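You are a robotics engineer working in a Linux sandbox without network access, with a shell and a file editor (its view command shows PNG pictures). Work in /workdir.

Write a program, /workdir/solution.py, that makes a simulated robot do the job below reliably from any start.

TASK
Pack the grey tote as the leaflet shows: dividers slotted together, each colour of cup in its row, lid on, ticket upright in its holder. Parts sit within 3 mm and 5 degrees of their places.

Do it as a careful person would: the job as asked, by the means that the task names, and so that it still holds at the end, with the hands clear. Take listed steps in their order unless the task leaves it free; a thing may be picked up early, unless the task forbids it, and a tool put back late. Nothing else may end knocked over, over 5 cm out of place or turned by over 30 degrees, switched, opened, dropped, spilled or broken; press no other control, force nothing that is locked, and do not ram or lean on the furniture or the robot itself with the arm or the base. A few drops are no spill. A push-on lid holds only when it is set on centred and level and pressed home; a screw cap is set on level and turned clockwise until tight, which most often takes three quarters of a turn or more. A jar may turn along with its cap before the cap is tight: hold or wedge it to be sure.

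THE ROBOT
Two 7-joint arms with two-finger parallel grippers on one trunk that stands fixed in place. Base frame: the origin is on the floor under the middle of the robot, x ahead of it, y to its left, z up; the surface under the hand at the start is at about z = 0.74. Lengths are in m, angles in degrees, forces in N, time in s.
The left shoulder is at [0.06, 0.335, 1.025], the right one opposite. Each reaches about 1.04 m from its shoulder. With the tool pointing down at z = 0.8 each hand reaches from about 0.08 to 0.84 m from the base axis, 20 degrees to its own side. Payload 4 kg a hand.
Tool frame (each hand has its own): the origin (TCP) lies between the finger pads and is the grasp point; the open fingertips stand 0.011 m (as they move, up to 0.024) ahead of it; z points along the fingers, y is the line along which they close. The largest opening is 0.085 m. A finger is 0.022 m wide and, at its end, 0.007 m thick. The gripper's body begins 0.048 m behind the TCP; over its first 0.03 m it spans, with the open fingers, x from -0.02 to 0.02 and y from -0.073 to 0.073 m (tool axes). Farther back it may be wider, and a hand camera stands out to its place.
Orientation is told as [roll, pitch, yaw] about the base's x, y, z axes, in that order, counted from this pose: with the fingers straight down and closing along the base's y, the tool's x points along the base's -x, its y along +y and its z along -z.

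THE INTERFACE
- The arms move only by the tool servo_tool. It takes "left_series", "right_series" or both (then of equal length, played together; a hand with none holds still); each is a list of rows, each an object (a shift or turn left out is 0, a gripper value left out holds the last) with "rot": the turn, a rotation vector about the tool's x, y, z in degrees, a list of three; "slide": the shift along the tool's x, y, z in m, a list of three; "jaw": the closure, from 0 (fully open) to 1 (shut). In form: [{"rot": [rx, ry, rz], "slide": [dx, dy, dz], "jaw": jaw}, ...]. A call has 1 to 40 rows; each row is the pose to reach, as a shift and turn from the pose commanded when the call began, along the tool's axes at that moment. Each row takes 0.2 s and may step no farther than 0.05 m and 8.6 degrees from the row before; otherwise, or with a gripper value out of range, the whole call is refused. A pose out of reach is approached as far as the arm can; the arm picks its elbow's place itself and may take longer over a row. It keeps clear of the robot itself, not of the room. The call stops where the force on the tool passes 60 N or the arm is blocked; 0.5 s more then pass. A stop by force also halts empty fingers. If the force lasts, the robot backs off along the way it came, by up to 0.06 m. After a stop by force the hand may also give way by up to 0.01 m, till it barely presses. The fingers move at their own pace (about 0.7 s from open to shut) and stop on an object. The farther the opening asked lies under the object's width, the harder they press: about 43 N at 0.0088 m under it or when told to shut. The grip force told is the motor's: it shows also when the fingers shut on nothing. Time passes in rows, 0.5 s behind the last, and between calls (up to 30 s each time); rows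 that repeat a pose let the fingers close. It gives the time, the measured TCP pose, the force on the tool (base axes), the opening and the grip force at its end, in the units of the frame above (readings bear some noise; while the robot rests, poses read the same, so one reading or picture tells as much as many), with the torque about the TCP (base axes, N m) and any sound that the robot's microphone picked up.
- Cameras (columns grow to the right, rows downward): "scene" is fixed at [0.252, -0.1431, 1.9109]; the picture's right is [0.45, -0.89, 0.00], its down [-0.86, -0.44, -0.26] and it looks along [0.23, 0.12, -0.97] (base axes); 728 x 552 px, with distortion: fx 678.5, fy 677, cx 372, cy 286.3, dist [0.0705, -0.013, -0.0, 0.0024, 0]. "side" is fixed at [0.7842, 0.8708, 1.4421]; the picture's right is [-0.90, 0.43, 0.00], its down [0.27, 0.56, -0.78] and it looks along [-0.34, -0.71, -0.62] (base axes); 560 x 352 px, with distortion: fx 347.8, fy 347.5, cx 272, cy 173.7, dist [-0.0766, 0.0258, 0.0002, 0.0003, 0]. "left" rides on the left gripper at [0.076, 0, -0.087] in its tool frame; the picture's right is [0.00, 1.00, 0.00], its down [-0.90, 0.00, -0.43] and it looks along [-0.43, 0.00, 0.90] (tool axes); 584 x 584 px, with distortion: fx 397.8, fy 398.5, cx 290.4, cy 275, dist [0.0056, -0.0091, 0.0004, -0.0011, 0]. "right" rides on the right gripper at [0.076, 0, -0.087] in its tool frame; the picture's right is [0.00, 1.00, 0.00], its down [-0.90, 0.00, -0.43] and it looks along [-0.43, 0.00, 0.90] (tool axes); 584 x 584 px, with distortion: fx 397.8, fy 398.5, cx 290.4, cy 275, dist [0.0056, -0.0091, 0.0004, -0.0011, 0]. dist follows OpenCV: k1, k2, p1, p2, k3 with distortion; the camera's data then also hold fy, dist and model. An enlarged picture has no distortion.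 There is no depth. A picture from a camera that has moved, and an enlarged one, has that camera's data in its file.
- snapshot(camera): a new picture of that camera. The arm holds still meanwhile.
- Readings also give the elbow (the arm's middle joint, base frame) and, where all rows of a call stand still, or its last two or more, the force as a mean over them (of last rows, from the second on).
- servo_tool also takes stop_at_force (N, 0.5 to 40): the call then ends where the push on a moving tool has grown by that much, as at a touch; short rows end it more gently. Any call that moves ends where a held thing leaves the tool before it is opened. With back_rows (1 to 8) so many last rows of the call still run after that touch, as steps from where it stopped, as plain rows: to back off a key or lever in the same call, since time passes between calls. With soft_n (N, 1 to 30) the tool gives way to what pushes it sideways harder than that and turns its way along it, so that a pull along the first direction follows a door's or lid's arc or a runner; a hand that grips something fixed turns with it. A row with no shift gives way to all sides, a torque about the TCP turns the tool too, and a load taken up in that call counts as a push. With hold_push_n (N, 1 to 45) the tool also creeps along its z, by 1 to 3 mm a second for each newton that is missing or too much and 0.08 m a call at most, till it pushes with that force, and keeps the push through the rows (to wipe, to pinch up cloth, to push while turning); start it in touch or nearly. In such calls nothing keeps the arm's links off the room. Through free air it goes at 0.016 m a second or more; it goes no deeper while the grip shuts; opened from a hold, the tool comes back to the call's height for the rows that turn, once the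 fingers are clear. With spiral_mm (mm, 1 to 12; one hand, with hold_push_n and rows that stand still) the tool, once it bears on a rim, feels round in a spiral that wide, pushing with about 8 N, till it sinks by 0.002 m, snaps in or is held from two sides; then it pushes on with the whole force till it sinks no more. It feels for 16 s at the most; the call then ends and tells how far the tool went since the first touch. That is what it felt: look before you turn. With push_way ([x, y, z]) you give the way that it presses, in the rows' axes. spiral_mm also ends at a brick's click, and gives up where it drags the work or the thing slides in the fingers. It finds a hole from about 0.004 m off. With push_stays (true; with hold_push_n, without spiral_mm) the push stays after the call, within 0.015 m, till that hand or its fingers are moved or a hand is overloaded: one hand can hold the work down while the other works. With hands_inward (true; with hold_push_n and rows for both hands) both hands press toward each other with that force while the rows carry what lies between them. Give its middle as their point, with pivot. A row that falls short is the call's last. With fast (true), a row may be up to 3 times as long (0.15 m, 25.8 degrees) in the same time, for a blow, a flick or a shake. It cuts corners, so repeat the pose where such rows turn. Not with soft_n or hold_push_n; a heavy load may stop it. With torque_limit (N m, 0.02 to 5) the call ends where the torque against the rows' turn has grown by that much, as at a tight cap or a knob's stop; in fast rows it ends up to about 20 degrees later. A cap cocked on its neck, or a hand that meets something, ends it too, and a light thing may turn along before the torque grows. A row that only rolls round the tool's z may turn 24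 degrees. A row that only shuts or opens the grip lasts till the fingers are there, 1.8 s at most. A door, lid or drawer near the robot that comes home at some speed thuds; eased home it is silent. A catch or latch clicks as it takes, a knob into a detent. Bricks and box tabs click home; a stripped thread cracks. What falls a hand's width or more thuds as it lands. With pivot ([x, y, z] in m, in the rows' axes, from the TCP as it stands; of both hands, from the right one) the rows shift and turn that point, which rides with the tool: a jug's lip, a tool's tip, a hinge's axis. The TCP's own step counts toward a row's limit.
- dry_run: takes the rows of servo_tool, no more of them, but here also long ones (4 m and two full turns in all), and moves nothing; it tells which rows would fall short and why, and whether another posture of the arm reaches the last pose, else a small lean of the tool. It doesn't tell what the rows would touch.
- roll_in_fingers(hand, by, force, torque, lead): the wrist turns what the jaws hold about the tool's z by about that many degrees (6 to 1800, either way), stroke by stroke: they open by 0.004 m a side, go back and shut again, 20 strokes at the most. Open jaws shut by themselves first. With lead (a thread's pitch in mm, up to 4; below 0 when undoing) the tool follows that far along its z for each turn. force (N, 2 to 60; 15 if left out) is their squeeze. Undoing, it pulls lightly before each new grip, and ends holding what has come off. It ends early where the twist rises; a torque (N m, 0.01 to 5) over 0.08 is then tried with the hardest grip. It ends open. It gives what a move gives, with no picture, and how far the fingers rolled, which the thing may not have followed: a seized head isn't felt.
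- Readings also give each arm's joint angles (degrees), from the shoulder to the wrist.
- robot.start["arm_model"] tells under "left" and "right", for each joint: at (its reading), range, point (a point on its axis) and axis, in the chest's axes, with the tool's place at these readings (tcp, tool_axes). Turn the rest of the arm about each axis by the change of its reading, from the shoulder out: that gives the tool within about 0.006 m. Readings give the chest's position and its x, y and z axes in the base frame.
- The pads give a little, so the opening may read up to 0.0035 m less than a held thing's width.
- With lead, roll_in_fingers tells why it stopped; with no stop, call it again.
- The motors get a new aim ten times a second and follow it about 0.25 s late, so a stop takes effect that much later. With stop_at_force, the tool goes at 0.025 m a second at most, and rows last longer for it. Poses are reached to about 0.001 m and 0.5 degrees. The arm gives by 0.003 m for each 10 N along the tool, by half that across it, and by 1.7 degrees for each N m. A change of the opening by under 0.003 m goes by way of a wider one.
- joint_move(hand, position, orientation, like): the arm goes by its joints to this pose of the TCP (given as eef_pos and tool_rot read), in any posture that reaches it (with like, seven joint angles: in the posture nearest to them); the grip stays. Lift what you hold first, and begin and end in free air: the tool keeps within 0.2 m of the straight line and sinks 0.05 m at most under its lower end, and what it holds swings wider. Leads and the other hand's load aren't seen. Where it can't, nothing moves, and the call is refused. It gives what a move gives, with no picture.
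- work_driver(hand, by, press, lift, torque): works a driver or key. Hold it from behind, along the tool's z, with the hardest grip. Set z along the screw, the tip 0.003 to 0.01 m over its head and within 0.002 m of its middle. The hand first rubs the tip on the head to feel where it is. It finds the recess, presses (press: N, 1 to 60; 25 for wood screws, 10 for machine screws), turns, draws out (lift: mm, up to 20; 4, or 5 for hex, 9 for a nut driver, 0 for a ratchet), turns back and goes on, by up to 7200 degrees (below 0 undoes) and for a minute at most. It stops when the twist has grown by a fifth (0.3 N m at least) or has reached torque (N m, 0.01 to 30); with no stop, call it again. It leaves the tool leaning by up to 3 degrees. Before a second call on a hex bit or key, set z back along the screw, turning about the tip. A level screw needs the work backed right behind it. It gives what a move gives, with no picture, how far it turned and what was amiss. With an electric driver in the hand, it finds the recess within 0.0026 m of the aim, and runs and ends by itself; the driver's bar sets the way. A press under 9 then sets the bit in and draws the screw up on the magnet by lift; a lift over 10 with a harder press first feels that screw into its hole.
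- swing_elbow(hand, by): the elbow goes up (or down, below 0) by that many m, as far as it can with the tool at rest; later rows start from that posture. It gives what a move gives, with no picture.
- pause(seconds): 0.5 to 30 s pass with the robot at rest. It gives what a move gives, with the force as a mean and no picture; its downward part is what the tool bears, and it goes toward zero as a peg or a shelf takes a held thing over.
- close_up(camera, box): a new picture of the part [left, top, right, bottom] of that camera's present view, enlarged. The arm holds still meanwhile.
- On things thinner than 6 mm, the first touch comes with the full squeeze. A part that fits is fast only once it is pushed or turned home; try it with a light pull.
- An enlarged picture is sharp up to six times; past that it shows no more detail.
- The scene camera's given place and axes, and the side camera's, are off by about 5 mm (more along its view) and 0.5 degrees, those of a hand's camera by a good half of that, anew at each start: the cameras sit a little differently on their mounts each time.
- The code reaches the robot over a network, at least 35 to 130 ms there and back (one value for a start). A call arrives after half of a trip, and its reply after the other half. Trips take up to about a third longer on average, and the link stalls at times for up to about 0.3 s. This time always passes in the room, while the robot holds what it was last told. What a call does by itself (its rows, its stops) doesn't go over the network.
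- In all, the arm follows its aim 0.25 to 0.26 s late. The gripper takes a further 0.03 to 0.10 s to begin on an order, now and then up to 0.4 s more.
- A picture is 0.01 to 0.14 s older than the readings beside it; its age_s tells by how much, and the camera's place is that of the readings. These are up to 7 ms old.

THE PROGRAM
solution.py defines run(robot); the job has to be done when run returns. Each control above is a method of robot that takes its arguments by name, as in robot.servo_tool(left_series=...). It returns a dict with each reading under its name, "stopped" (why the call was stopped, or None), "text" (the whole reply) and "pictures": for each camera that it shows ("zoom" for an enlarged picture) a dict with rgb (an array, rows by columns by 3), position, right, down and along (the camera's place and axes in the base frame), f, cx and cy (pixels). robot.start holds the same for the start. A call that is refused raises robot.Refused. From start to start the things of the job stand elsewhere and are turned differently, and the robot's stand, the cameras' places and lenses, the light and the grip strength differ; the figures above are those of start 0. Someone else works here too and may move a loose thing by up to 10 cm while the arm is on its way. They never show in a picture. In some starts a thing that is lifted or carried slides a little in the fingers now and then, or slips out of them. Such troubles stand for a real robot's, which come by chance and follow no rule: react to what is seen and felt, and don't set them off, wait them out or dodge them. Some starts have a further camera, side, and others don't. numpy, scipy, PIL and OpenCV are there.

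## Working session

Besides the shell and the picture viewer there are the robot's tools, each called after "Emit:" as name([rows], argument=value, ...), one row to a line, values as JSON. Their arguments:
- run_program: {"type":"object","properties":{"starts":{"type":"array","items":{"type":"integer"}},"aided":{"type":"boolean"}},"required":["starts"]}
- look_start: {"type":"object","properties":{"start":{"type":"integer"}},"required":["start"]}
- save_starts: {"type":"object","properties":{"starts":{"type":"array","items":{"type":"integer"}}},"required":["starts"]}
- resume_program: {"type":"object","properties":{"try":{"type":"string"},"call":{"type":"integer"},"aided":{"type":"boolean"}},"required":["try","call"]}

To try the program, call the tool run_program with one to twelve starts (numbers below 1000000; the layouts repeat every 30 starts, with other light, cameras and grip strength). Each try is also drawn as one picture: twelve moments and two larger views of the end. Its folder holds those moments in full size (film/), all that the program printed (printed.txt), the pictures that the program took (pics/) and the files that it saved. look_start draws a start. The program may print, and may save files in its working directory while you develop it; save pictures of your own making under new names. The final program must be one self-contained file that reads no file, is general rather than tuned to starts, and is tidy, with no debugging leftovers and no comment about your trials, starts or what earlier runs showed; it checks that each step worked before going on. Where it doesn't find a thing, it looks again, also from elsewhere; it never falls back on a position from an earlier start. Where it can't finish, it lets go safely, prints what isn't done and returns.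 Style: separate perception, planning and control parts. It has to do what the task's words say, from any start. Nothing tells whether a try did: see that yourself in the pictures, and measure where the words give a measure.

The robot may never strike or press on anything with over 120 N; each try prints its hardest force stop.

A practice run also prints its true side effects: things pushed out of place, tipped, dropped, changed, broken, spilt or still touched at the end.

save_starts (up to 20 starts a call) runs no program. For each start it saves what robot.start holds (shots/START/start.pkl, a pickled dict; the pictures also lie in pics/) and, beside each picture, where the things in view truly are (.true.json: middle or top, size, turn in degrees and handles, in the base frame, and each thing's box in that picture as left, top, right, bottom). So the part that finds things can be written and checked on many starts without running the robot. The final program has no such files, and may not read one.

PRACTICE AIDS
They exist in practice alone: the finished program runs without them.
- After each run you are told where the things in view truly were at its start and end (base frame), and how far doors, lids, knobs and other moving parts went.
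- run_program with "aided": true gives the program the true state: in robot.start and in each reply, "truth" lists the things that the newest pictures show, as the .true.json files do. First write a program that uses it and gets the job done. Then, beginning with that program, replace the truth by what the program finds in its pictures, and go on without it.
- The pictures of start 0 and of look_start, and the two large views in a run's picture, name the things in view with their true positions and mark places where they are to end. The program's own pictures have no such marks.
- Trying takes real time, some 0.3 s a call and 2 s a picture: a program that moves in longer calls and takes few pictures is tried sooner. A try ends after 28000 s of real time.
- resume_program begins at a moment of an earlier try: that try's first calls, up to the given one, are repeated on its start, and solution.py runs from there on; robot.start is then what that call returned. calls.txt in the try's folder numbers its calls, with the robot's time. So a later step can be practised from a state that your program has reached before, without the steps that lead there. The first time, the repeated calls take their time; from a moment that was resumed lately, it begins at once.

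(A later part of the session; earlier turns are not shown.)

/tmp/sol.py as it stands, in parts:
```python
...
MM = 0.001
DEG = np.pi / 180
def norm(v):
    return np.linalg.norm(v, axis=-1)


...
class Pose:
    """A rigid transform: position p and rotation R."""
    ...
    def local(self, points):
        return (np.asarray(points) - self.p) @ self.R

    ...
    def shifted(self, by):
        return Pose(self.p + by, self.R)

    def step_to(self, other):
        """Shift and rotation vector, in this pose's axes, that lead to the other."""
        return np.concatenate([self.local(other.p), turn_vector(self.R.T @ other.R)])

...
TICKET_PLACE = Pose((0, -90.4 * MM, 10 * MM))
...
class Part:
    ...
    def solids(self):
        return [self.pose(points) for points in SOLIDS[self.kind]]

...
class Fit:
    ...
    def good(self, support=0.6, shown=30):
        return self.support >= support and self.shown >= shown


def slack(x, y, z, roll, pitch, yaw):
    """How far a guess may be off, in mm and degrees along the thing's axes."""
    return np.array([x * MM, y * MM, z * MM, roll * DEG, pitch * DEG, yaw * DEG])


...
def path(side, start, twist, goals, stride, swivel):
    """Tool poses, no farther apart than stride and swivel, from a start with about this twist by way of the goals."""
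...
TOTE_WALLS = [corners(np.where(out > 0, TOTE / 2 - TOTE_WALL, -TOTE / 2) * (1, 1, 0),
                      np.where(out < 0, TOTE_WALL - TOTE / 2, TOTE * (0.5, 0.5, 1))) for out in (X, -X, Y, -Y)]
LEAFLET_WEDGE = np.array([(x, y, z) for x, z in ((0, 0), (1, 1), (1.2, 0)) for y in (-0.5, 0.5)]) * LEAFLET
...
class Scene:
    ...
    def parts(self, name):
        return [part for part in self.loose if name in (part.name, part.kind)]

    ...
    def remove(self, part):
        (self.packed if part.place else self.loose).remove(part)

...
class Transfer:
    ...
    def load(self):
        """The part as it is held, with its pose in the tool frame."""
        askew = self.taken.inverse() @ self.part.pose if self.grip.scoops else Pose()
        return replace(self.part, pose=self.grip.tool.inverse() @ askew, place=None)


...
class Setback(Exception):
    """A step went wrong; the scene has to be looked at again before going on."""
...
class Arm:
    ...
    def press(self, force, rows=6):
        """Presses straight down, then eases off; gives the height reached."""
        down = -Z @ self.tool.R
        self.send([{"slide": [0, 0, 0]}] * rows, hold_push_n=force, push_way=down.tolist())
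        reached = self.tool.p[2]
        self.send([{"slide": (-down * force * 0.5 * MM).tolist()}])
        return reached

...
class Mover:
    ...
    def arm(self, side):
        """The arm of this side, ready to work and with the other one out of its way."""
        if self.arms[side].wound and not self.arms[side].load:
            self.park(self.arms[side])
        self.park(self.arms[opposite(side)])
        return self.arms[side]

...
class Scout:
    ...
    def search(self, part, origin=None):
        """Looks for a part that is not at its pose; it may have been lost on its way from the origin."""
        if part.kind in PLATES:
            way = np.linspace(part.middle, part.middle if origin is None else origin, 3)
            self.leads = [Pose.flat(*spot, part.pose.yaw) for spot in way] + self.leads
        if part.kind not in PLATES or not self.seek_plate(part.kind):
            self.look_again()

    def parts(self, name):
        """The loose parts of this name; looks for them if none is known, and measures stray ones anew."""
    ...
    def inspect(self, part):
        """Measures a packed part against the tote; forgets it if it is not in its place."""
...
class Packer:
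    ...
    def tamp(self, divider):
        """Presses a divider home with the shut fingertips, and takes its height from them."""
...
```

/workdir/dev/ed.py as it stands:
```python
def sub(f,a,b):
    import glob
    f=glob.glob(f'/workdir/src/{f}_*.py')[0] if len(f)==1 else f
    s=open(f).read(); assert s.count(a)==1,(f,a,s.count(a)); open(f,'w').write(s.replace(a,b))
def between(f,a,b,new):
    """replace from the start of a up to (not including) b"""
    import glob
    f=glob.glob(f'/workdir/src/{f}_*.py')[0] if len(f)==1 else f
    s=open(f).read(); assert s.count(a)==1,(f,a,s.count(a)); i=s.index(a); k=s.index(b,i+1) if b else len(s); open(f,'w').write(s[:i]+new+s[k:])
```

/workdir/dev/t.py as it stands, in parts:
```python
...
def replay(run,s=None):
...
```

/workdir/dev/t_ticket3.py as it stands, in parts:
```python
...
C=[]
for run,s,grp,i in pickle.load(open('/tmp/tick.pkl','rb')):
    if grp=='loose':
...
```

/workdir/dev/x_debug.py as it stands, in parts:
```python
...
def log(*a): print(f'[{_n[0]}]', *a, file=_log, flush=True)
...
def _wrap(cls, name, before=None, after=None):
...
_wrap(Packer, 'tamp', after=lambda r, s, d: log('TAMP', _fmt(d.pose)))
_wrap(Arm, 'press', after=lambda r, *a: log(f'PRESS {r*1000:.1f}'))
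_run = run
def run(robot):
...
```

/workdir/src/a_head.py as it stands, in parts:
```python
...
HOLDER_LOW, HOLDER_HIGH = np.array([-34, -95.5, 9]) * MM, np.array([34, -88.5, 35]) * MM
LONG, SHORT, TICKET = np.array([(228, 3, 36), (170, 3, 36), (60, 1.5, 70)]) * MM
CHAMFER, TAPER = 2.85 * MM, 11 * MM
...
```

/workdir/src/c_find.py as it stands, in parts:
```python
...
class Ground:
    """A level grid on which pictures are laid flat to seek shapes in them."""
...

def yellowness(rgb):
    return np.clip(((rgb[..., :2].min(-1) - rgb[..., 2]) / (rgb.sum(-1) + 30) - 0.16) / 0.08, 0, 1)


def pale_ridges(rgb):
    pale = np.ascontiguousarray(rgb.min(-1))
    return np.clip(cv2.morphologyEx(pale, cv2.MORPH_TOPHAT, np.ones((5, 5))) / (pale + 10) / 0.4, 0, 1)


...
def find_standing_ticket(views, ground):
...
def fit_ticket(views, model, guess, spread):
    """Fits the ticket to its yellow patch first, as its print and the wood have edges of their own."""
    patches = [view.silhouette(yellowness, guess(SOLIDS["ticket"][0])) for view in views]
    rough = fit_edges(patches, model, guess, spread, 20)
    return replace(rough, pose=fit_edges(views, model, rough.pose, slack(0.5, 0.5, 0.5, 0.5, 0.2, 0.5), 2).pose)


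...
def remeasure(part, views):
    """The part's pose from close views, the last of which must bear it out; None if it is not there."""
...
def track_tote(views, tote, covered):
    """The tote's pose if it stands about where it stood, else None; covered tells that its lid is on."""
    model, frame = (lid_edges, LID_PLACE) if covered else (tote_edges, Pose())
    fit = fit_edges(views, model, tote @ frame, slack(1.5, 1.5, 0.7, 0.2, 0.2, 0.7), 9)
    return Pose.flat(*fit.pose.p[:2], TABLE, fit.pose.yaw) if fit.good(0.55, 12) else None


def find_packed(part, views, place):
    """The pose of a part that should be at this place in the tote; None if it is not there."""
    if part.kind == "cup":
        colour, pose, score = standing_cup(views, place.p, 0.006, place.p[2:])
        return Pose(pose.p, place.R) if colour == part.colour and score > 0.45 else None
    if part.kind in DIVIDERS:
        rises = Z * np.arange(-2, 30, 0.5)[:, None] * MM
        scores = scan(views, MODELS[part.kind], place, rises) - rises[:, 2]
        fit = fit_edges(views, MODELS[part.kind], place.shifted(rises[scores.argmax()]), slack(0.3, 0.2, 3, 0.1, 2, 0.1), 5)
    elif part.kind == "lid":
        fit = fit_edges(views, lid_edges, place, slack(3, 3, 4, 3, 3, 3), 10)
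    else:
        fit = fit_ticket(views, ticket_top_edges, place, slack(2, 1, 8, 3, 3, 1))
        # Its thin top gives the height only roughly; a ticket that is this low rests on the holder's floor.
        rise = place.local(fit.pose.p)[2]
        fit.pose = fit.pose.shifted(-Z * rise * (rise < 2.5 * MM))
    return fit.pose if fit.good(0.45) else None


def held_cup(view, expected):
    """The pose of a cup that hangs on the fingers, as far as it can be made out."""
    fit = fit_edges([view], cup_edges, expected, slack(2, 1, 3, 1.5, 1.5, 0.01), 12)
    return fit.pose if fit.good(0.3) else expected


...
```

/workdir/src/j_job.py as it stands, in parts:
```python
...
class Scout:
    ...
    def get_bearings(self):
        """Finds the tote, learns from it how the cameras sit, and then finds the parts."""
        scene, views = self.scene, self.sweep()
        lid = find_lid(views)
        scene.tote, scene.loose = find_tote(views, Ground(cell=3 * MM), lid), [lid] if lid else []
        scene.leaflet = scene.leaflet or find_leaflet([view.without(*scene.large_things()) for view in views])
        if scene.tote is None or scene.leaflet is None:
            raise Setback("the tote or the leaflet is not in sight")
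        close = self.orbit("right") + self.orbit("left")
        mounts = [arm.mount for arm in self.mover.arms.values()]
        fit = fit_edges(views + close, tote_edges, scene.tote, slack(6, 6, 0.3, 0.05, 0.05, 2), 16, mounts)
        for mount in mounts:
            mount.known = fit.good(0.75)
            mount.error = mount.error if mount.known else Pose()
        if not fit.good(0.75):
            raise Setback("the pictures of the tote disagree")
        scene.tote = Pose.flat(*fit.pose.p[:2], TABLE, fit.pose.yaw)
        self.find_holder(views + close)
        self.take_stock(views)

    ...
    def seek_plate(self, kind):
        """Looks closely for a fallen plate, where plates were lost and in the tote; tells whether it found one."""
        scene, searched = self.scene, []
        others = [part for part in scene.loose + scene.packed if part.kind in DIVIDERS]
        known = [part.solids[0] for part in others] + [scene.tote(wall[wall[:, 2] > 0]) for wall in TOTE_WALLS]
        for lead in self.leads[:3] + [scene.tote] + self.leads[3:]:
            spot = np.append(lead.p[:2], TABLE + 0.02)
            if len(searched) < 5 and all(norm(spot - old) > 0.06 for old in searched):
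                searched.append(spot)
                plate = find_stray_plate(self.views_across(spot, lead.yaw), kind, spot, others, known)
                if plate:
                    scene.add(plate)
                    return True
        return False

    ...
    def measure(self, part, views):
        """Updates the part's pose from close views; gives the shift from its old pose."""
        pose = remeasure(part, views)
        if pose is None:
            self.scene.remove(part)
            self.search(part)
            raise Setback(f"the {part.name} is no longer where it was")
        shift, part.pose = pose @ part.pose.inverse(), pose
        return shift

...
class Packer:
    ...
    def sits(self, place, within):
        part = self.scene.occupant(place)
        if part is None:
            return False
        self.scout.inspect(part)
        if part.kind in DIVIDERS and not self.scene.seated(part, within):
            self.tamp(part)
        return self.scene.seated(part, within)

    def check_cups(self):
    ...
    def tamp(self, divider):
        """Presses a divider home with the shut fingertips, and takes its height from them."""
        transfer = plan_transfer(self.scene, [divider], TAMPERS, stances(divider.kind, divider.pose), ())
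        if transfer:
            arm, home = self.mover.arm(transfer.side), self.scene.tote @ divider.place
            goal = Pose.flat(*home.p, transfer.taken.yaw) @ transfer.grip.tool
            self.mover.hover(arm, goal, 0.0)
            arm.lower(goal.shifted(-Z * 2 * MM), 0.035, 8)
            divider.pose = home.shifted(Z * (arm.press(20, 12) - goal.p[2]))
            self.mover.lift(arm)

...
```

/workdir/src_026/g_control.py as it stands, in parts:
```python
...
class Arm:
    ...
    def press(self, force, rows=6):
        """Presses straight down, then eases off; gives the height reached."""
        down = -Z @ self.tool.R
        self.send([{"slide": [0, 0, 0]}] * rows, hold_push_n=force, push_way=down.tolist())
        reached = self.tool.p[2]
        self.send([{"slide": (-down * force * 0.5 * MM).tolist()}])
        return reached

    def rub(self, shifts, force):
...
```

```bash
cd /workdir && python3 - <<'E'
import sys; sys.path.insert(0,'dev')
from ed import *
sub('a','(60, 1.5, 70)','(60, 1.5, 72)')
between('c','def yellowness(rgb):','def pale_ridges','''def yellowness(rgb):
    """Goes by hue, which tells the ticket from wood also where it shines."""
    red, green, blue = np.moveaxis(rgb, -1, 0)
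    yellow = np.minimum(red, green) - blue - 1.5 * np.maximum(red - green, 0)
    return np.clip((yellow / (red + green + blue + 30) - 0.045) / 0.04, 0, 1)


''')
sub('c','''rough.pose, slack(0.5, 0.5, 0.5, 0.5, 0.2, 0.5), 2).pose)''','''rough.pose, slack(1, 1, 1, 1, 0.3, 1), 2.5).pose)''')
between('c','''        # Its thin top gives''','def held_cup','''    if not fit.good(0.35 if part.kind == "ticket" else 0.45):
        return None
    # Heights are seen only roughly, and nothing can sit lower than its place.
    return fit.pose.shifted(-Z * min(place.local(fit.pose.p)[2], 1.5 * MM if part.kind == "ticket" else 0))


''')
sub('j','''        for mount in mounts:
            mount.known = fit.good(0.75)
            mount.error = mount.error if mount.known else Pose()
        if not fit.good(0.75):
''','''        for mount in mounts:
            mount.known = fit.good()
            mount.error = mount.error if mount.known else Pose()
        if not fit.good():
''')
sub('j','''        known = [part.solids[0] for part in others] + [scene.tote(wall[wall[:, 2] > 0]) for wall in TOTE_WALLS]
''','''        known = [part.solids[0] for part in others] + [scene.tote(wall[wall[:, 2] > 0]) for wall in TOTE_WALLS]
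        known.append(scene.leaflet(LEAFLET_WEDGE))
''')
sub('j','''        if pose is None:
            self.scene.remove(part)
            self.search(part)
            raise Setback(f"the {part.name} is no longer where it was")
''','''        if pose is None:
            if not part.place:
                self.scene.remove(part)
                self.search(part)
            raise Setback(f"the {part.name} is no longer where it was")
''')
sub('j','''            self.tamp(part)
''','''            self.tamp(part)
            self.scout.inspect(part)
''')
sub('j','''        """Presses a divider home with the shut fingertips, and takes its height from them."""''','''        """Presses a divider home with the shut fingertips."""''')
sub('j','''            divider.pose = home.shifted(Z * (arm.press(20, 12) - goal.p[2]))
''','''            arm.press(20, 12)
''')
sub('g','''        """Presses straight down, then eases off; gives the height reached."""''','''        """Presses straight down, then eases off."""''')
sub('g','''        reached = self.tool.p[2]
''','')
sub('g','''        return reached
''','')
sub('dev/x_debug.py',"_wrap(Arm, 'press', after=lambda r, *a: log(f'PRESS {r*1000:.1f}'))\n","")
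E
grep -n "77\|66, 6\|upright_grid(range" src/c_find.py | cut -c1-160
cat > dev/t_ticket4.py <<'E'
from t import *
K=np.array([1e3,1e3,1e3,57.3,57.3,57.3]); P_=[];L_=[];S_=[]
for run,s,grp,i in pickle.load(open('/tmp/tick.pkl','rb')):
    R=replay(run,s); vs=R[i:i+2]
    if grp=='packed':
        tote=track_tote(vs[-1:],vs[0].scene.tote,True) or vs[0].scene.tote; place=tote@TICKET_PLACE
        a=fit_ticket(vs,ticket_top_edges,place,slack(2,1,8,3,3,1)); P_.append([*(place.step_to(a.pose)*K),a.support])
    else:
        t=vs[0].scene.parts('ticket')[0]; a=fit_ticket(vs,ticket_edges,t.pose,slack(8,8,1,3,.3,6)); L_.append([a.pose.p[2]*1000-748,a.pose.tilt/DEG,a.support,remeasure(t,R[i:i+3]) is not None])
        first=R[25].scene.parts('ticket'); f=find_standing_ticket(R[0:8],Ground())
        S_.append(norm(f.pose.p-first[0].pose.p)*1000 if f and first else 99)
for r in map(np.array,(P_,L_)): print(r.mean(0),r.std(0),r.min(0),r.max(0),sep='\n')
print(np.round(S_,1))
E
cd dev; python3 t_ticket4.py; cd ..; for a in "197 short" "207 long"; do set -- $a; W=100 dev/ctx.sh 027 $1 "REGROUP the $2 divider does not" 14 0 | sed 's/el[0-9]* //'; done
```

```text
184:    face = np.array([(x, 0, z) for x in np.linspace(-26, 26, 6) for z in np.linspace(16, 66, 6)]) * MM
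186:                       + [(x, 77) for x in (-25, -10, 10, 25)]]) * MM
215:         "ticket": (upright_grid(range(-20, 21, 2), (25, 28, 31)), upright_grid((-24, -5, 0, 5, 24), (8, 12, 16)))}
[0.   0.01 0.08 0.15 0.01 0.04 0.87]
[0.73 0.13 0.64 0.84 0.11 0.15 0.09]
[-1.48 -0.25 -0.91 -1.   -0.18 -0.26  0.47]
[1.38 0.29 2.31 2.85 0.25 0.55 0.93]
[-0.23  0.31  0.69  1.  ]
[0.65 0.34 0.05 0.  ]
[-1.97  0.03  0.52  1.  ]
[0.86 1.28 0.76 1.  ]
[99.   1.   4.   0.8  1.1  2.6  1.8  0.9  0.4  1.2  1.1  0.9  1.5  1.3  0.9  0.8  1.5  2.1  1.6  9.8  2.4  1.8  1.5  1.7  0.9]
[168] s l 1  [465.4 404.1 784.4] w2.9 F [-0.2 -0.3  0.1]  
[168] GRIP 2.9
[169] s l 7  [465.3 403.9 867.5] w2.9 F [-0.8  0.6  0.2]  
[170] s l 16  [591.2 112.1 868.2] w2.9 F [-0.1  0.   0.1]  
[171] s l 1  [599.5  94.3 867.1] w2.9 F [-0.3 -0.9 -0.7]  
[172]    look 38 l pack/fill/slot_divider/bring
[172] TOTE [572.4  44.1 740. ] yaw 62.4 tilt 0.0
[173] s l 2  [599.5  96.5 845. ] w2.9 F [ 0.1  0.2 -0.2]  
[174] s l 1  [599.4  96.3 845.5] w2.9 F [ 0.6  0.1 -0.1]  
[175] s l 1  [599.9  95.3 845.5] w2.9 F [ 0.2 -0.2 -0.4]  
[176] s l 1  [599.   95.3 843.6] w2.9 F [-0.5 -0.3  0. ]  
[177] s l 4 {'saf': 15} [599.9  95.2 816.1] w2.9 F [-1.8  0.6  1.3] STOP row 3: the force on the
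[177] LOWER left 37.6
[178] s l 31 {'hold_push_n': 10} [601.2  94.7 815.7] w2.9 F [-1.5  0.  10. ]  
[178] REGROUP the short divider does not go in
[101] s l 1  [508.3 351.2 784.3] w11.9 F [-0.1  0.2  0.5]  
[102] s l 1  [508.  350.8 784.6] w2.6 F [0.1 0.2 0.2]  
[102] GRIP 2.6
[103] s l 7  [508.2 350.1 866.4] w2.6 F [-0.6  0.3  0.3]  
[104] s l 16  [512.5 137.9 866.8] w2.6 F [ 0.5  0.3 -1.1]  
[105] s l 10  [514.3   6.7 866.8] w2.6 F [ 0.5 -0.1 -0.9]  
[106]    look 26 l pack/fill/slot_divider/bring
[106] TOTE [544.4  35.8 740. ] yaw -91.4 tilt 0.0
[107] s l 4  [514.5  36.8 844. ] w2.6 F [0.4 0.  0. ]  
[108] s l 1  [515.1  35.6 843.5] w2.6 F [0.5 0.4 0. ]  
[109] s l 1  [516.   35.9 844.6] w2.6 F [-1.2  0.3  0.3]  
[110] s l 4 {'saf': 15} [515.9  34.6 806.4] w2.6 F [-0.6  0.3  1.6] STOP row 4: the force on th
[110] LOWER left 27.9
[111] s l 31 {'hold_push_n': 10} [516.6  35.2 806.4] w2.6 F [-0.3 -1.  10.4]  
[111] REGROUP the long divider does not go in
```

```bash
cd /workdir && ls && wc -l src/*.py && cat dev/build.sh && ls dev runs | head -120
```

```text
dev
log.txt
pics
runs
shots
solution.py
src
src_016
src_021
src_023
src_024
src_026
start0
v
   242 src/a_head.py
   317 src/b_view.py
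   568 src/c_find.py
   618 src/e_plan.py
   225 src/g_control.py
   555 src/j_job.py
  2525 total
#!/bin/bash
# usage: dev/build.sh [extra.py]  -> solution.py
cd /workdir; cat src/*.py "$@" > solution.py; python3 -m py_compile solution.py && rm -rf __pycache__ && wc -l solution.py
dev:
L.sh
base.py
baseq.py
build.sh
cal0.py
cal0L.npy
cal1.py
calx.py
ctx.sh
desc.py
divbias.py
drift.py
ed.py
ev.sh
m1.py
m2.py
meas.py
mont.py
resid.py
resid2.py
sum.sh
t.py
t_201.py
t_203.py
t_cal.py
t_fetch.py
t_ghost.py
t_ghost2.py
t_lean.py
t_lid.py
t_scoop.py
t_seek.py
t_stray.py
t_ticket.py
t_ticket2.py
t_ticket3.py
t_ticket4.py
util.py
x_collect.py
x_debug.py
x_drops.py
x_first.py
x_reach.py
x_slips.py

runs:
003_start0
004_start0
005_start0
006_start0
007_start0
008_start0
008_start2
008_start5
009_start0
010_start1
010_start11
010_start13
010_start18
010_start2
010_start3
010_start5
010_start7
011_start1
011_start3
012_start2
012_start3
013_start1
013_start11
013_start12
013_start15
013_start19
013_start4
013_start6
013_start9
014_start0
014_start1
015_start0
015_start1
015_start4
015_start6
016_start120
016_start121
016_start122
016_start123
016_start125
016_start126
016_start127
016_start128
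016_start129
016_start130
016_start131
016_start132
017_start11
018_start122
018_start123
018_start125
018_start127
018_start129
018_start130
018_start131
018_start132
019_start140
019_start141
019_start144
019_start147
020_start144
021_start133
021_start134
021_start135
021_start144
021_start152
021_start161
022_start122
022_start140
022_start141
022_start147
023_start122
```

```bash
cd /workdir && cat src/j_job.py
```

```text
# ================================================================== the job

# How far from its place a part may be seen to sit: at first, and when it has been put in anew.
NEAR, NEAR_ENOUGH = 2 * MM, 2.5 * MM
# How far a hand has to stand off a part's middle for its camera to see the part's end.
PEEKS = {"long divider": 0.029}

# ------------------------------------------------------------- looking about


def towards(side, pose, axis):
    """That one of the two directions along an axis of the pose which is nearer to the arm's shoulder."""
    way = unit(pose.R @ axis * (1, 1, 0))
    return way if way @ (SHOULDERS[side] - pose.p) > 0 else -way


def broadside(pose):
    """The twists at which the pose's x axis lies across the picture."""
    return [pose.yaw + np.pi / 2, pose.yaw - np.pi / 2]


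class Scout:
    """Keeps the scene up to date by looking."""

    SWEEP = {"left": ((0.78, 0.4), (0.5, 0.52), (0.45, 0.33), (0.58, 0.1)),
             "right": ((0.5, -0.42), (0.82, -0.44), (0.82, -0.12), (0.5, -0.1))}
    SLANTS = ((-0.1, 0, 0), (-0.3, 0.3, 0), (-0.25, -0.3, 0))

    def __init__(self, mover):
        self.mover, self.scene = mover, mover.scene
        self.sweeps, self.leads = itertools.count(), []

    def sweep(self):
        """Pictures of the whole table, each time from somewhat elsewhere."""
        slant, views = self.SLANTS[next(self.sweeps) % len(self.SLANTS)], []
        for side, spots in self.SWEEP.items():
            arm = self.mover.arm(side)
            views += [self.mover.look_at(arm, (*spot, TABLE), 0.48, slant, opening=0.085) for spot in spots]
        return views

    def orbit(self, side):
        """Pictures of the tote from all round, with the hand turned all ways."""
        arm, tote = self.mover.arm(side), self.scene.tote
        ahead, aside = heading(tote.p - SHOULDERS[side]), tote.R[:, 1]
        return [self.mover.look_at(arm, tote(Z * TOTE[2]), distance, aside * slant, [ahead + roll * DEG])
                for roll, distance, slant in ((270, 0.26, 0), (225, 0.33, 0.6), (180, 0.24, 0), (180, 0.42, 0),
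                                              (135, 0.33, -0.6), (90, 0.26, 0))]

    def get_bearings(self):
        """Finds the tote, learns from it how the cameras sit, and then finds the parts."""
        scene, views = self.scene, self.sweep()
        lid = find_lid(views)
        scene.tote, scene.loose = find_tote(views, Ground(cell=3 * MM), lid), [lid] if lid else []
        scene.leaflet = scene.leaflet or find_leaflet([view.without(*scene.large_things()) for view in views])
        if scene.tote is None or scene.leaflet is None:
            raise Setback("the tote or the leaflet is not in sight")
        close = self.orbit("right") + self.orbit("left")
        mounts = [arm.mount for arm in self.mover.arms.values()]
        fit = fit_edges(views + close, tote_edges, scene.tote, slack(6, 6, 0.3, 0.05, 0.05, 2), 16, mounts)
        for mount in mounts:
            mount.known = fit.good()
            mount.error = mount.error if mount.known else Pose()
        if not fit.good():
            raise Setback("the pictures of the tote disagree")
        scene.tote = Pose.flat(*fit.pose.p[:2], TABLE, fit.pose.yaw)
        self.find_holder(views + close)
        self.take_stock(views)

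    def find_holder(self, views):
        """Turns the tote's frame so that the ticket holder is on its -y wall."""
        turns = [self.scene.tote, self.scene.tote @ HALF_TURN]
        if not any((holder_darkness(views, tote) or 1) < 0.65 for tote in turns):
            for tote in turns:
                side = "left" if tote.R[1, 1] < 0 else "right"
                views.append(self.mover.look_at(self.mover.arm(side), tote(TICKET_PLACE.p), 0.25, -0.5 * tote.R[:, 1]))
        self.scene.tote = min(turns, key=lambda tote: holder_darkness(views, tote) or 0.85)

    def take_stock(self, views):
        """Lists anew the parts that are not packed yet; plates are easily overlooked, so the known ones are kept."""
        scene, ground = self.scene, Ground()
        scene.loose = [part for part in scene.loose if part.kind in PLATES] + list(filter(None, [find_lid(views)]))
        for plate in filter(None, find_standing_dividers(views, ground) + [find_standing_ticket(views, ground)]):
            known = [part for part in scene.loose + scene.packed if part.kind == plate.kind]
            if len(known) < COUNTS[plate.kind] and not scene.within_tote(plate) \
                    and not any(coincide(plate, other) for other in known):
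                scene.add(plate)
                scene.pegs += map(plate.pose, PEGS[plate.kind])
                self.leads.append(plate.pose)
        cups = find_cups(views, ground, scene.large_things())
        scene.loose += [cup for cup in cups if not scene.within_tote(cup)]
        scene.border = min([scene.border] + [cup.middle[1] - 0.02 for cup in cups])
        scene.cloth = find_cloth(views)
        things = [part.middle[None] for part in scene.loose if part.upright] + [scene.leaflet(LEAFLET_WEDGE[:2])]
        scene.flats = find_flats(views, np.concatenate(things + [scene.tote(corners(*block(TOTE)))]))

    def look_again(self):
        views = self.sweep()
        self.follow_tote(self.mover.arm("right"), views[-1])
        self.take_stock(views)

    def views_across(self, spot, yaw):
        """Views of a spot from above and from either side of this heading."""
        arm, pose = self.mover.arm("left" if spot[1] > 0 else "right"), Pose.flat(*spot, yaw)
        views = [self.mover.look_at(arm, spot, 0.3, towards(arm.side, pose, Y) * slant, broadside(pose))
                 for slant in (0, 0.55, -0.45)]
        return [view.without(*self.scene.screens()) for view in views]

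    def seek_plate(self, kind):
        """Looks closely for a fallen plate, where plates were lost and in the tote; tells whether it found one."""
        scene, searched = self.scene, []
        others = [part for part in scene.loose + scene.packed if part.kind in DIVIDERS]
        known = [part.solids[0] for part in others] + [scene.tote(wall[wall[:, 2] > 0]) for wall in TOTE_WALLS]
        known.append(scene.leaflet(LEAFLET_WEDGE))
        for lead in self.leads[:3] + [scene.tote] + self.leads[3:]:
            spot = np.append(lead.p[:2], TABLE + 0.02)
            if len(searched) < 5 and all(norm(spot - old) > 0.06 for old in searched):
                searched.append(spot)
                plate = find_stray_plate(self.views_across(spot, lead.yaw), kind, spot, others, known)
                if plate:
                    scene.add(plate)
                    return True
        return False

    def search(self, part, origin=None):
        """Looks for a part that is not at its pose; it may have been lost on its way from the origin."""
        if part.kind in PLATES:
            way = np.linspace(part.middle, part.middle if origin is None else origin, 3)
            self.leads = [Pose.flat(*spot, part.pose.yaw) for spot in way] + self.leads
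        if part.kind not in PLATES or not self.seek_plate(part.kind):
            self.look_again()

    def parts(self, name):
        """The loose parts of this name; looks for them if none is known, and measures stray ones anew."""
        if not self.scene.parts(name):
            self.look_again()
        if not self.scene.parts(name) and not (name in PLATES and self.seek_plate(name)):
            raise Setback(f"no {name} is in sight")
        for plate in [part for part in self.scene.parts(name) if part.stray]:
            self.measure(plate, self.views_across(plate.middle, plate.pose.yaw))
        return self.scene.parts(name)

    def follow_tote(self, arm, view):
        """Measures the tote in this view, or else from higher up; tells whether the view sufficed."""
        scene = self.scene
        tote = track_tote([view], scene.tote, scene.covered)
        if tote is not None:
            scene.move_tote(tote)
            return True
        self.look_at_tote(arm)
        return False

    def look_at_tote(self, arm, distance=0.36, twists=None):
        scene = self.scene
        views = [self.mover.look_at(arm, scene.tote(Z * TOTE[2]), distance, twists=twists)]
        ground = Ground(scene.tote.p, (0.3, 0.3), 3 * MM)
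        found = find_tote(views, ground, None, scene.tote.yaw + np.arange(-45, 46, 2.5) * DEG)
        tote = found and track_tote(views, found, scene.covered)
        if tote is None:
            raise Setback("the tote is not in sight")
        scene.move_tote(tote)

    def close_views(self, arm, part):
        """Views from which a loose part can be measured well."""
        if part.kind == "cup":
            return [] if part.upright else [self.mover.look_at(arm, part.middle, 0.22)]
        across = towards(arm.side, part.pose, Y)
        slants = {"ticket": (0.5, -0.4), "lid": (0.5, -0.1)}.get(part.kind, (0,))
        return [self.mover.look_at(arm, part.middle, 0.22 if part.kind == "ticket" else 0.3, across * slant,
                                   broadside(part.pose)) for slant in slants]

    def measure(self, part, views):
        """Updates the part's pose from close views; gives the shift from its old pose."""
        pose = remeasure(part, views)
        if pose is None:
            if not part.place:
                self.scene.remove(part)
                self.search(part)
            raise Setback(f"the {part.name} is no longer where it was")
        shift, part.pose = pose @ part.pose.inverse(), pose
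        return shift

    def inspect(self, part):
        """Measures a packed part against the tote; forgets it if it is not in its place."""
        arm = self.mover.arm_at(self.scene.tote.p)
        if part.kind in DIVIDERS:
            slant = 0.9 * towards(arm.side, part.pose, Y)
            views = [self.mover.look_at(arm, part.middle, 0.3, slant, broadside(part.pose))]
        elif part.kind != "cup":
            views = self.close_views(arm, part)
        elif norm((arm.tool.p - part.middle)[:2]) < 0.015:
            views = [arm.look()]
        else:
            views = [self.mover.look_at(arm, part.middle, 0.22)]
        if part.kind != "lid":
            self.follow_tote(arm, views[-1])
        pose = find_packed(part, views, self.scene.tote @ part.place)
        if pose is None:
            self.scene.remove(part)
            self.search(part)
            raise Setback(f"the {part.name} is not in its place")
        if part.kind == "lid" and pose.p[2] - TABLE - LID_PLACE.p[2] < NEAR:
            self.scene.move_tote(Pose.flat(*pose.p[:2], TABLE, pose.yaw))
        part.pose = pose

    def survey_cups(self):
        """Measures all packed cups from high over the tote; gives those that it cannot make out."""
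        scene, arm = self.scene, self.mover.arm_at(self.scene.tote.p)
        views = [self.mover.look_at(arm, scene.tote((x, 0, TOTE[2])), 0.27, twists=broadside(scene.tote))
                 for x in (-0.04, 0.04)]
        self.follow_tote(arm, views[-1])
        scene.move_tote(track_tote(views, scene.tote, False) or scene.tote)
        unseen = []
        for cup in [part for part in scene.packed if part.kind == "cup"]:
            pose = find_packed(cup, views, scene.tote @ cup.place)
            cup.pose = pose or cup.pose
            unseen += [] if pose else [cup]
        return unseen


# ------------------------------------------------------------------- packing


class Packer:
    """Does the job's steps; each one checks its own outcome."""

    def __init__(self, robot):
        self.scene = Scene()
        self.mover = Mover(robot, self.scene)
        self.scout = Scout(self.mover)
        self.errand, self.bound_for, self.failed = None, None, []

    def steps(self):
        yield "the first look round", self.begin
        yield "bringing the tote within reach", self.draw_tote_near
        for kind, place in DIVIDER_PLACES:
            yield f"a {kind}", functools.partial(self.pack, kind, place, self.slot_divider)
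        for colour, place in CUP_PLACES:
            yield f"a {colour} cup", functools.partial(self.pack, f"{colour} cup", place, self.stand_cup)
        yield "the check of the cups", self.check_cups
        yield "the lid", functools.partial(self.pack, "lid", LID_PLACE, self.put_lid_on)
        yield "the ticket", functools.partial(self.pack, "ticket", TICKET_PLACE, self.slide_ticket_in)

    def begin(self):
        for arm in self.mover.arms.values():
            self.mover.park(arm)
            arm.raise_elbow()
        self.scout.get_bearings()

    def draw_tote_near(self):
        """Slides the empty tote a little by one of its walls, if a place in it is hard to reach."""
        haul = None if self.failed else plan_haul(self.scene)
        if haul:
            self.errand, arm = haul, self.mover.arm(haul.side)
            self.scout.look_at_tote(arm)
            self.mover.hover(arm, self.scene.tote @ haul.grip.tool, haul.grip.free)
            self.grasp(arm, haul.grip, self.scene.tote, 0.02, "tote")
            arm.feel(arm.aim.shifted(haul.put.p - haul.taken.p), 15)
            self.free(arm)
            self.scout.look_at_tote(arm)

    def pack(self, name, place, put_in):
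        """Sees to it that a part of this name sits in this place; one that sits badly is put in anew."""
        for within in (NEAR, NEAR, NEAR_ENOUGH):
            if self.sits(place, within):
                return
            self.fill(name, place, put_in)
        if not self.sits(place, NEAR_ENOUGH):
            raise Setback(f"the {name} does not come to sit in its place")

    def fill(self, name, place, put_in):
        transfer = self.choose(name, place)
        arm = self.take(transfer, place)
        if transfer.put is None:
            arm, transfer = self.hand_over(arm, place)
        put_in(arm, transfer.put)
        self.release(arm, place)

    def sits(self, place, within):
        part = self.scene.occupant(place)
        if part is None:
            return False
        self.scout.inspect(part)
        if part.kind in DIVIDERS and not self.scene.seated(part, within):
            self.tamp(part)
            self.scout.inspect(part)
        return self.scene.seated(part, within)

    def check_cups(self):
        unseen = self.scout.survey_cups()
        for colour, place in CUP_PLACES:
            cup = self.scene.occupant(place)
            if cup is None or cup in unseen or not self.scene.seated(cup, NEAR_ENOUGH):
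                self.pack(f"{colour} cup", place, self.stand_cup)

    def choose(self, name, place):
        """Plans the transfer to a place, with put in the tote's frame; first shifts a part that is hard to get at."""
        for _ in range(5):
            scene, occupant = self.scene, self.scene.occupant(place)
            parts = [occupant] if occupant else self.scout.parts(name)
            kind, goal = parts[0].kind, scene.tote @ place
            transfer = plan_fetch(scene, parts, stances(kind, goal), self.failed)
            if transfer and transfer.grip in RAKES:
                self.rake(transfer)
            elif transfer:
                return replace(transfer, put=transfer.put and scene.tote.inverse() @ transfer.put)
            elif transfer := kind == "cup" and plan_staging(scene, parts, goal, self.failed):
                self.set_down(self.take(transfer), transfer.put)
            else:
                break
        self.scout.look_again()
        raise Setback(f"no arm can bring a {name} to its place")

    # ---- taking and leaving

    def take(self, transfer, place=None):
        """Measures a part from close by, grips it and lifts it clear; a stray one has just been measured."""
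        self.errand, self.bound_for = transfer, place
        arm, part, grip = self.mover.arm(transfer.side), transfer.part, transfer.grip
        if part.stray:
            self.mover.hover(arm, transfer.taken @ grip.tool, grip.free)
        else:
            views = self.scout.close_views(arm, part)
            if views:
                transfer.taken = self.scout.measure(part, views) @ transfer.taken
            self.mover.hover(arm, transfer.taken @ grip.tool, grip.free, PEEKS.get(part.kind, 0))
            transfer.taken = self.scout.measure(part, views + [arm.look()]) @ transfer.taken
        up = transfer.taken.R[:, 2] if part.stray else Z
        lowest = ((transfer.taken @ grip.tool)(bulk(grip.free)) @ up).min()
        self.grasp(arm, grip, transfer.taken, (np.concatenate(part.solids) @ up).max() + 6 * MM - lowest, part.name, up)
        self.scene.remove(part)
        arm.load = transfer.load
        self.mover.lift(arm)
        arm.check_hold()
        return arm

    def grasp(self, arm, grip, pose, clearance, name, up=Z):
        """Comes down on the thing at this pose and shuts the fingers on it; for a scoop they feel for the floor."""
        goal = pose @ grip.tool
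        if arm.lower(goal, clearance, 6, up) > (8 * MM if grip.scoops else 3 * MM):
            raise Setback(f"the fingers met something on their way to the {name}")
        if grip.scoops:
            arm.feel(goal.shifted(-up * 6 * MM), 3, 2 * MM)
        else:
            arm.settle(goal)
        arm.grip = grip
        arm.set_fingers(grip.hold)
        if not arm.holds():
            raise Setback(f"the fingers missed the {name}")

    def rake(self, transfer):
        """Drags a stray plate along under the shut fingertips, and finds it again."""
        self.failed.append(transfer)
        arm, plate = self.mover.arm(transfer.side), transfer.part
        goal, shift = transfer.taken @ transfer.grip.tool, transfer.put.p - transfer.taken.p
        self.mover.hover(arm, goal, 0.0)
        arm.lower(goal.shifted(-Z * 8 * MM), 0.03, 3)
        arm.rub(np.linspace(0.1 * shift, shift, 10), 4)
        self.mover.lift(arm)
        self.scene.remove(plate)
        self.scout.search(replace(plate, pose=plate.pose.shifted(shift)))

    def hand_over(self, giver, place):
        """Passes a plate to the other arm; gives that arm and its transfer to the place."""
        scene, load = self.scene, giver.load
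        plan = plan_handover(scene.terrain(), giver.side, load, giver.opening, stances(load.kind, scene.tote @ place))
        if plan is None:
            raise Setback(f"the {load.name} cannot be handed over")
        offer, transfer = plan
        self.mover.travel(giver, [offer])
        giver.check_hold()
        seen = giver.tool @ load.pose
        if giver.grip.scoops:
            seen = held_plate(giver.look(), load.kind, seen)
        taker, grip = self.mover.arms[transfer.side], transfer.grip
        stance = seen @ (offer @ load.pose).inverse() @ transfer.taken
        self.mover.travel(taker, [stance @ grip.tool @ Pose(-Z * 0.08)], WIDE)
        try:
            self.grasp(taker, grip, stance, 0.035, load.name, stance.R[:, 2])
        except Setback:
            self.step_back(taker, WIDE)
            raise
        taker.load, giver.load = replace(load, pose=grip.tool.inverse()), None
        self.errand = replace(transfer, part=replace(load, place=place), taken=transfer.put)
        self.step_back(giver, giver.grip.free)
        if taker.wound:
            taker.unwind()
        taker.check_hold()
        return taker, replace(transfer, put=scene.tote.inverse() @ transfer.put)

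    def step_back(self, arm, opening):
        """Opens a hand that is close to the other one and takes it away."""
        arm.grip = None
        arm.set_fingers(opening)
        arm.move(arm.aim @ Pose(-Z * 0.1), stride=0.012)
        self.mover.park(arm)

    def release(self, arm, place=None):
        """Lets go of the load and lifts the hand."""
        self.scene.add(replace(arm.load, pose=arm.tool @ arm.load.pose, place=place, stray=arm.load.stray and not place))
        arm.load = self.errand = None
        self.free(arm)

    def free(self, arm):
        grip, arm.grip = arm.grip, None
        if grip is not None:
            arm.set_fingers(grip.free)
        self.mover.lift(arm)

    def set_down(self, arm, pose, place=None):
        """Leaves the load at this pose; a plate has to find the gap between its pegs."""
        goal = (pose @ arm.grip.tool).shifted(-Z * 1.5 * MM)
        self.mover.hover(arm, goal)
        arm.check_hold()
        if arm.lower(goal, 0.028, 10 if arm.load.kind in DIVIDERS else 4) > 9 * MM and arm.load.kind in PLATES:
            arm.thread(goal, pose.R[:, 1], 4, 9 * MM)
        self.release(arm, place)

    def bring(self, arm, put):
        """Brings the load over its place in the tote, which is measured from there; gives the last view."""
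        for _ in range(3):
            self.mover.hover(arm, self.scene.tote @ put @ arm.grip.tool, peek=PEEKS.get(arm.load.kind, 0))
            arm.check_hold()
            view = arm.look()
            if self.scout.follow_tote(arm, view.without(arm.tool(arm.load.solids[0]))):
                return view
        raise Setback("the tote does not stay in place")

    # ---- putting each kind of part in

    def slot_divider(self, arm, put):
        """A divider that catches on the mouths of its slots is worked in with small circles."""
        self.bring(arm, put)
        goal = (self.scene.tote @ put @ arm.grip.tool).shifted(-Z * 2 * MM)
        if arm.lower(goal, TOTE[2] + 8 * MM, 15) > 14 * MM:
            arm.rub((goal.p - arm.tool.p) * (1, 1, 0) + ([*circle(2 * MM, 0, 6)] * 5 + [0 * Z]), 10)
        if arm.tool.p[2] - goal.p[2] > 14 * MM:
            raise Setback(f"the {arm.load.name} does not go in")
        arm.press(15)

    def tamp(self, divider):
        """Presses a divider home with the shut fingertips."""
        transfer = plan_transfer(self.scene, [divider], TAMPERS, stances(divider.kind, divider.pose), ())
        if transfer:
            arm, home = self.mover.arm(transfer.side), self.scene.tote @ divider.place
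            goal = Pose.flat(*home.p, transfer.taken.yaw) @ transfer.grip.tool
            self.mover.hover(arm, goal, 0.0)
            arm.lower(goal.shifted(-Z * 2 * MM), 0.035, 8)
            arm.press(20, 12)
            self.mover.lift(arm)

    def stand_cup(self, arm, put):
        view = self.bring(arm, put)
        expected = arm.tool @ arm.load.pose
        seen = held_cup(view, expected)
        foot = arm.tool.R.T @ (seen(Z * 0.01) - expected(Z * 0.01))
        goal = (self.scene.tote @ put @ arm.grip.tool @ Pose(-foot)).shifted(Z * MM)
        if arm.lower(goal, TOTE[2] + 3 * MM, 4) > 8 * MM:
            raise Setback(f"the {arm.load.name} does not go in")
        arm.settle(Pose((*goal.p[:2], arm.tool.p[2]), goal.R))

    def put_lid_on(self, arm, put):
        """The lid blinds its hand's camera; if it has been on before, the other hand looks for the tote."""
        if self.errand.part.place:
            self.scout.look_at_tote(self.mover.arm(opposite(arm.side)))
            self.mover.arm(arm.side)
        goal = self.scene.tote @ put @ arm.grip.tool
        self.mover.hover(arm, goal)
        arm.check_hold()
        arm.lower(goal.shifted(-Z * 3 * MM), 0.02, 15)
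        arm.press(25)

    def slide_ticket_in(self, arm, put):
        """Takes the ticket down past the lid's edge at a distance, and then along the tote's wall."""
        self.scout.look_at_tote(arm, 0.3, [lean_and_twist(arm.side, self.scene.tote @ put @ arm.grip.tool)[1]])
        tote, upright = self.scene.tote, Pose.flat(*put.p, put.yaw)
        goal = (tote @ upright @ arm.grip.tool).shifted(tote.R @ (0, -0.4 * MM, -MM))
        rim = HOLDER_HIGH[2] - put.p[2] + MM
        beside = goal.shifted(tote.R @ (0, -3 * MM, rim + MM))
        self.mover.hover(arm, beside)
        arm.check_hold()
        if arm.lower(beside.shifted(Z * 0.012), 0.028, 3.5) < 0.008:
            arm.feel(beside, 3.5, 3 * MM)
            if arm.thread(goal, tote.R[:, 0], 5, rim - 8 * MM):
                arm.feel(tote @ put @ arm.grip.tool, 4, 3 * MM)
                return
        raise Setback("the ticket does not go in")

    # ---- after a setback

    def regroup(self, trouble):
        """Empties the hands: what they still hold goes back to where it came from, or else straight down."""
        errand, self.errand = self.errand, None
        if errand and not isinstance(trouble, Lost):
            self.failed.append(errand)
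        for arm, way_out in itertools.product(self.mover.arms.values(), (self.take_back, self.put_down)):
            try:
                if arm.may_hold() and not isinstance(trouble, Lost):
                    way_out(arm, errand)
                if arm.load:
                    self.write_off(arm, errand)
                self.free(arm)
            except Setback as more:
                print(f"while recovering: {more}")
                trouble = more

    def take_back(self, arm, errand):
        """The load may hang askew by now, so it is lifted higher than usual."""
        self.mover.lift(self.mover.arm(arm.side), spare=0.04)
        self.set_down(arm, errand.taken, errand.part.place)

    @staticmethod
    def put_down(arm, _):
        with contextlib.suppress(Setback):
            arm.feel(Pose((*arm.tool.p[:2], TABLE), arm.tool.R), 3)

    def write_off(self, arm, errand):
        """Notes where a lost part has most likely come down, or looks for it."""
        lost, arm.load, place = replace(arm.load, pose=arm.tool @ arm.load.pose), None, self.bound_for
        self.free(arm)
        if place and norm((lost.pose.p - self.scene.tote(place.p))[:2]) < 0.02:
            self.scene.add(replace(lost, pose=self.scene.tote @ place, place=place, stray=False))
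        elif lost.kind not in PLATES and norm((lost.pose.p - errand.taken.p)[:2]) < 0.03:
            self.scene.add(errand.part)
        else:
            self.scout.search(lost, errand.taken.p)

    def attempt(self, name, step):
        """Tries a step until it works or has failed too often; tells whether it worked."""
        self.errand, self.failed = None, []
        for _ in range(8):
            try:
                step()
                return True
            except Setback as trouble:
                print(f"{name}: {trouble}")
                self.regroup(trouble)
        return False

    def withdraw(self):
        for arm in self.mover.arms.values():
            try:
                self.mover.park(arm)
            except Setback as trouble:
                print(f"parking: {trouble}")


def run(robot):
    packer = Packer(robot)
    steps = list(packer.steps())
    while steps and packer.attempt(*steps[0]):
        steps.pop(0)
    packer.withdraw()
    print("Not done: " + ", ".join(name for name, _ in steps) if steps else "The tote is packed.")
```

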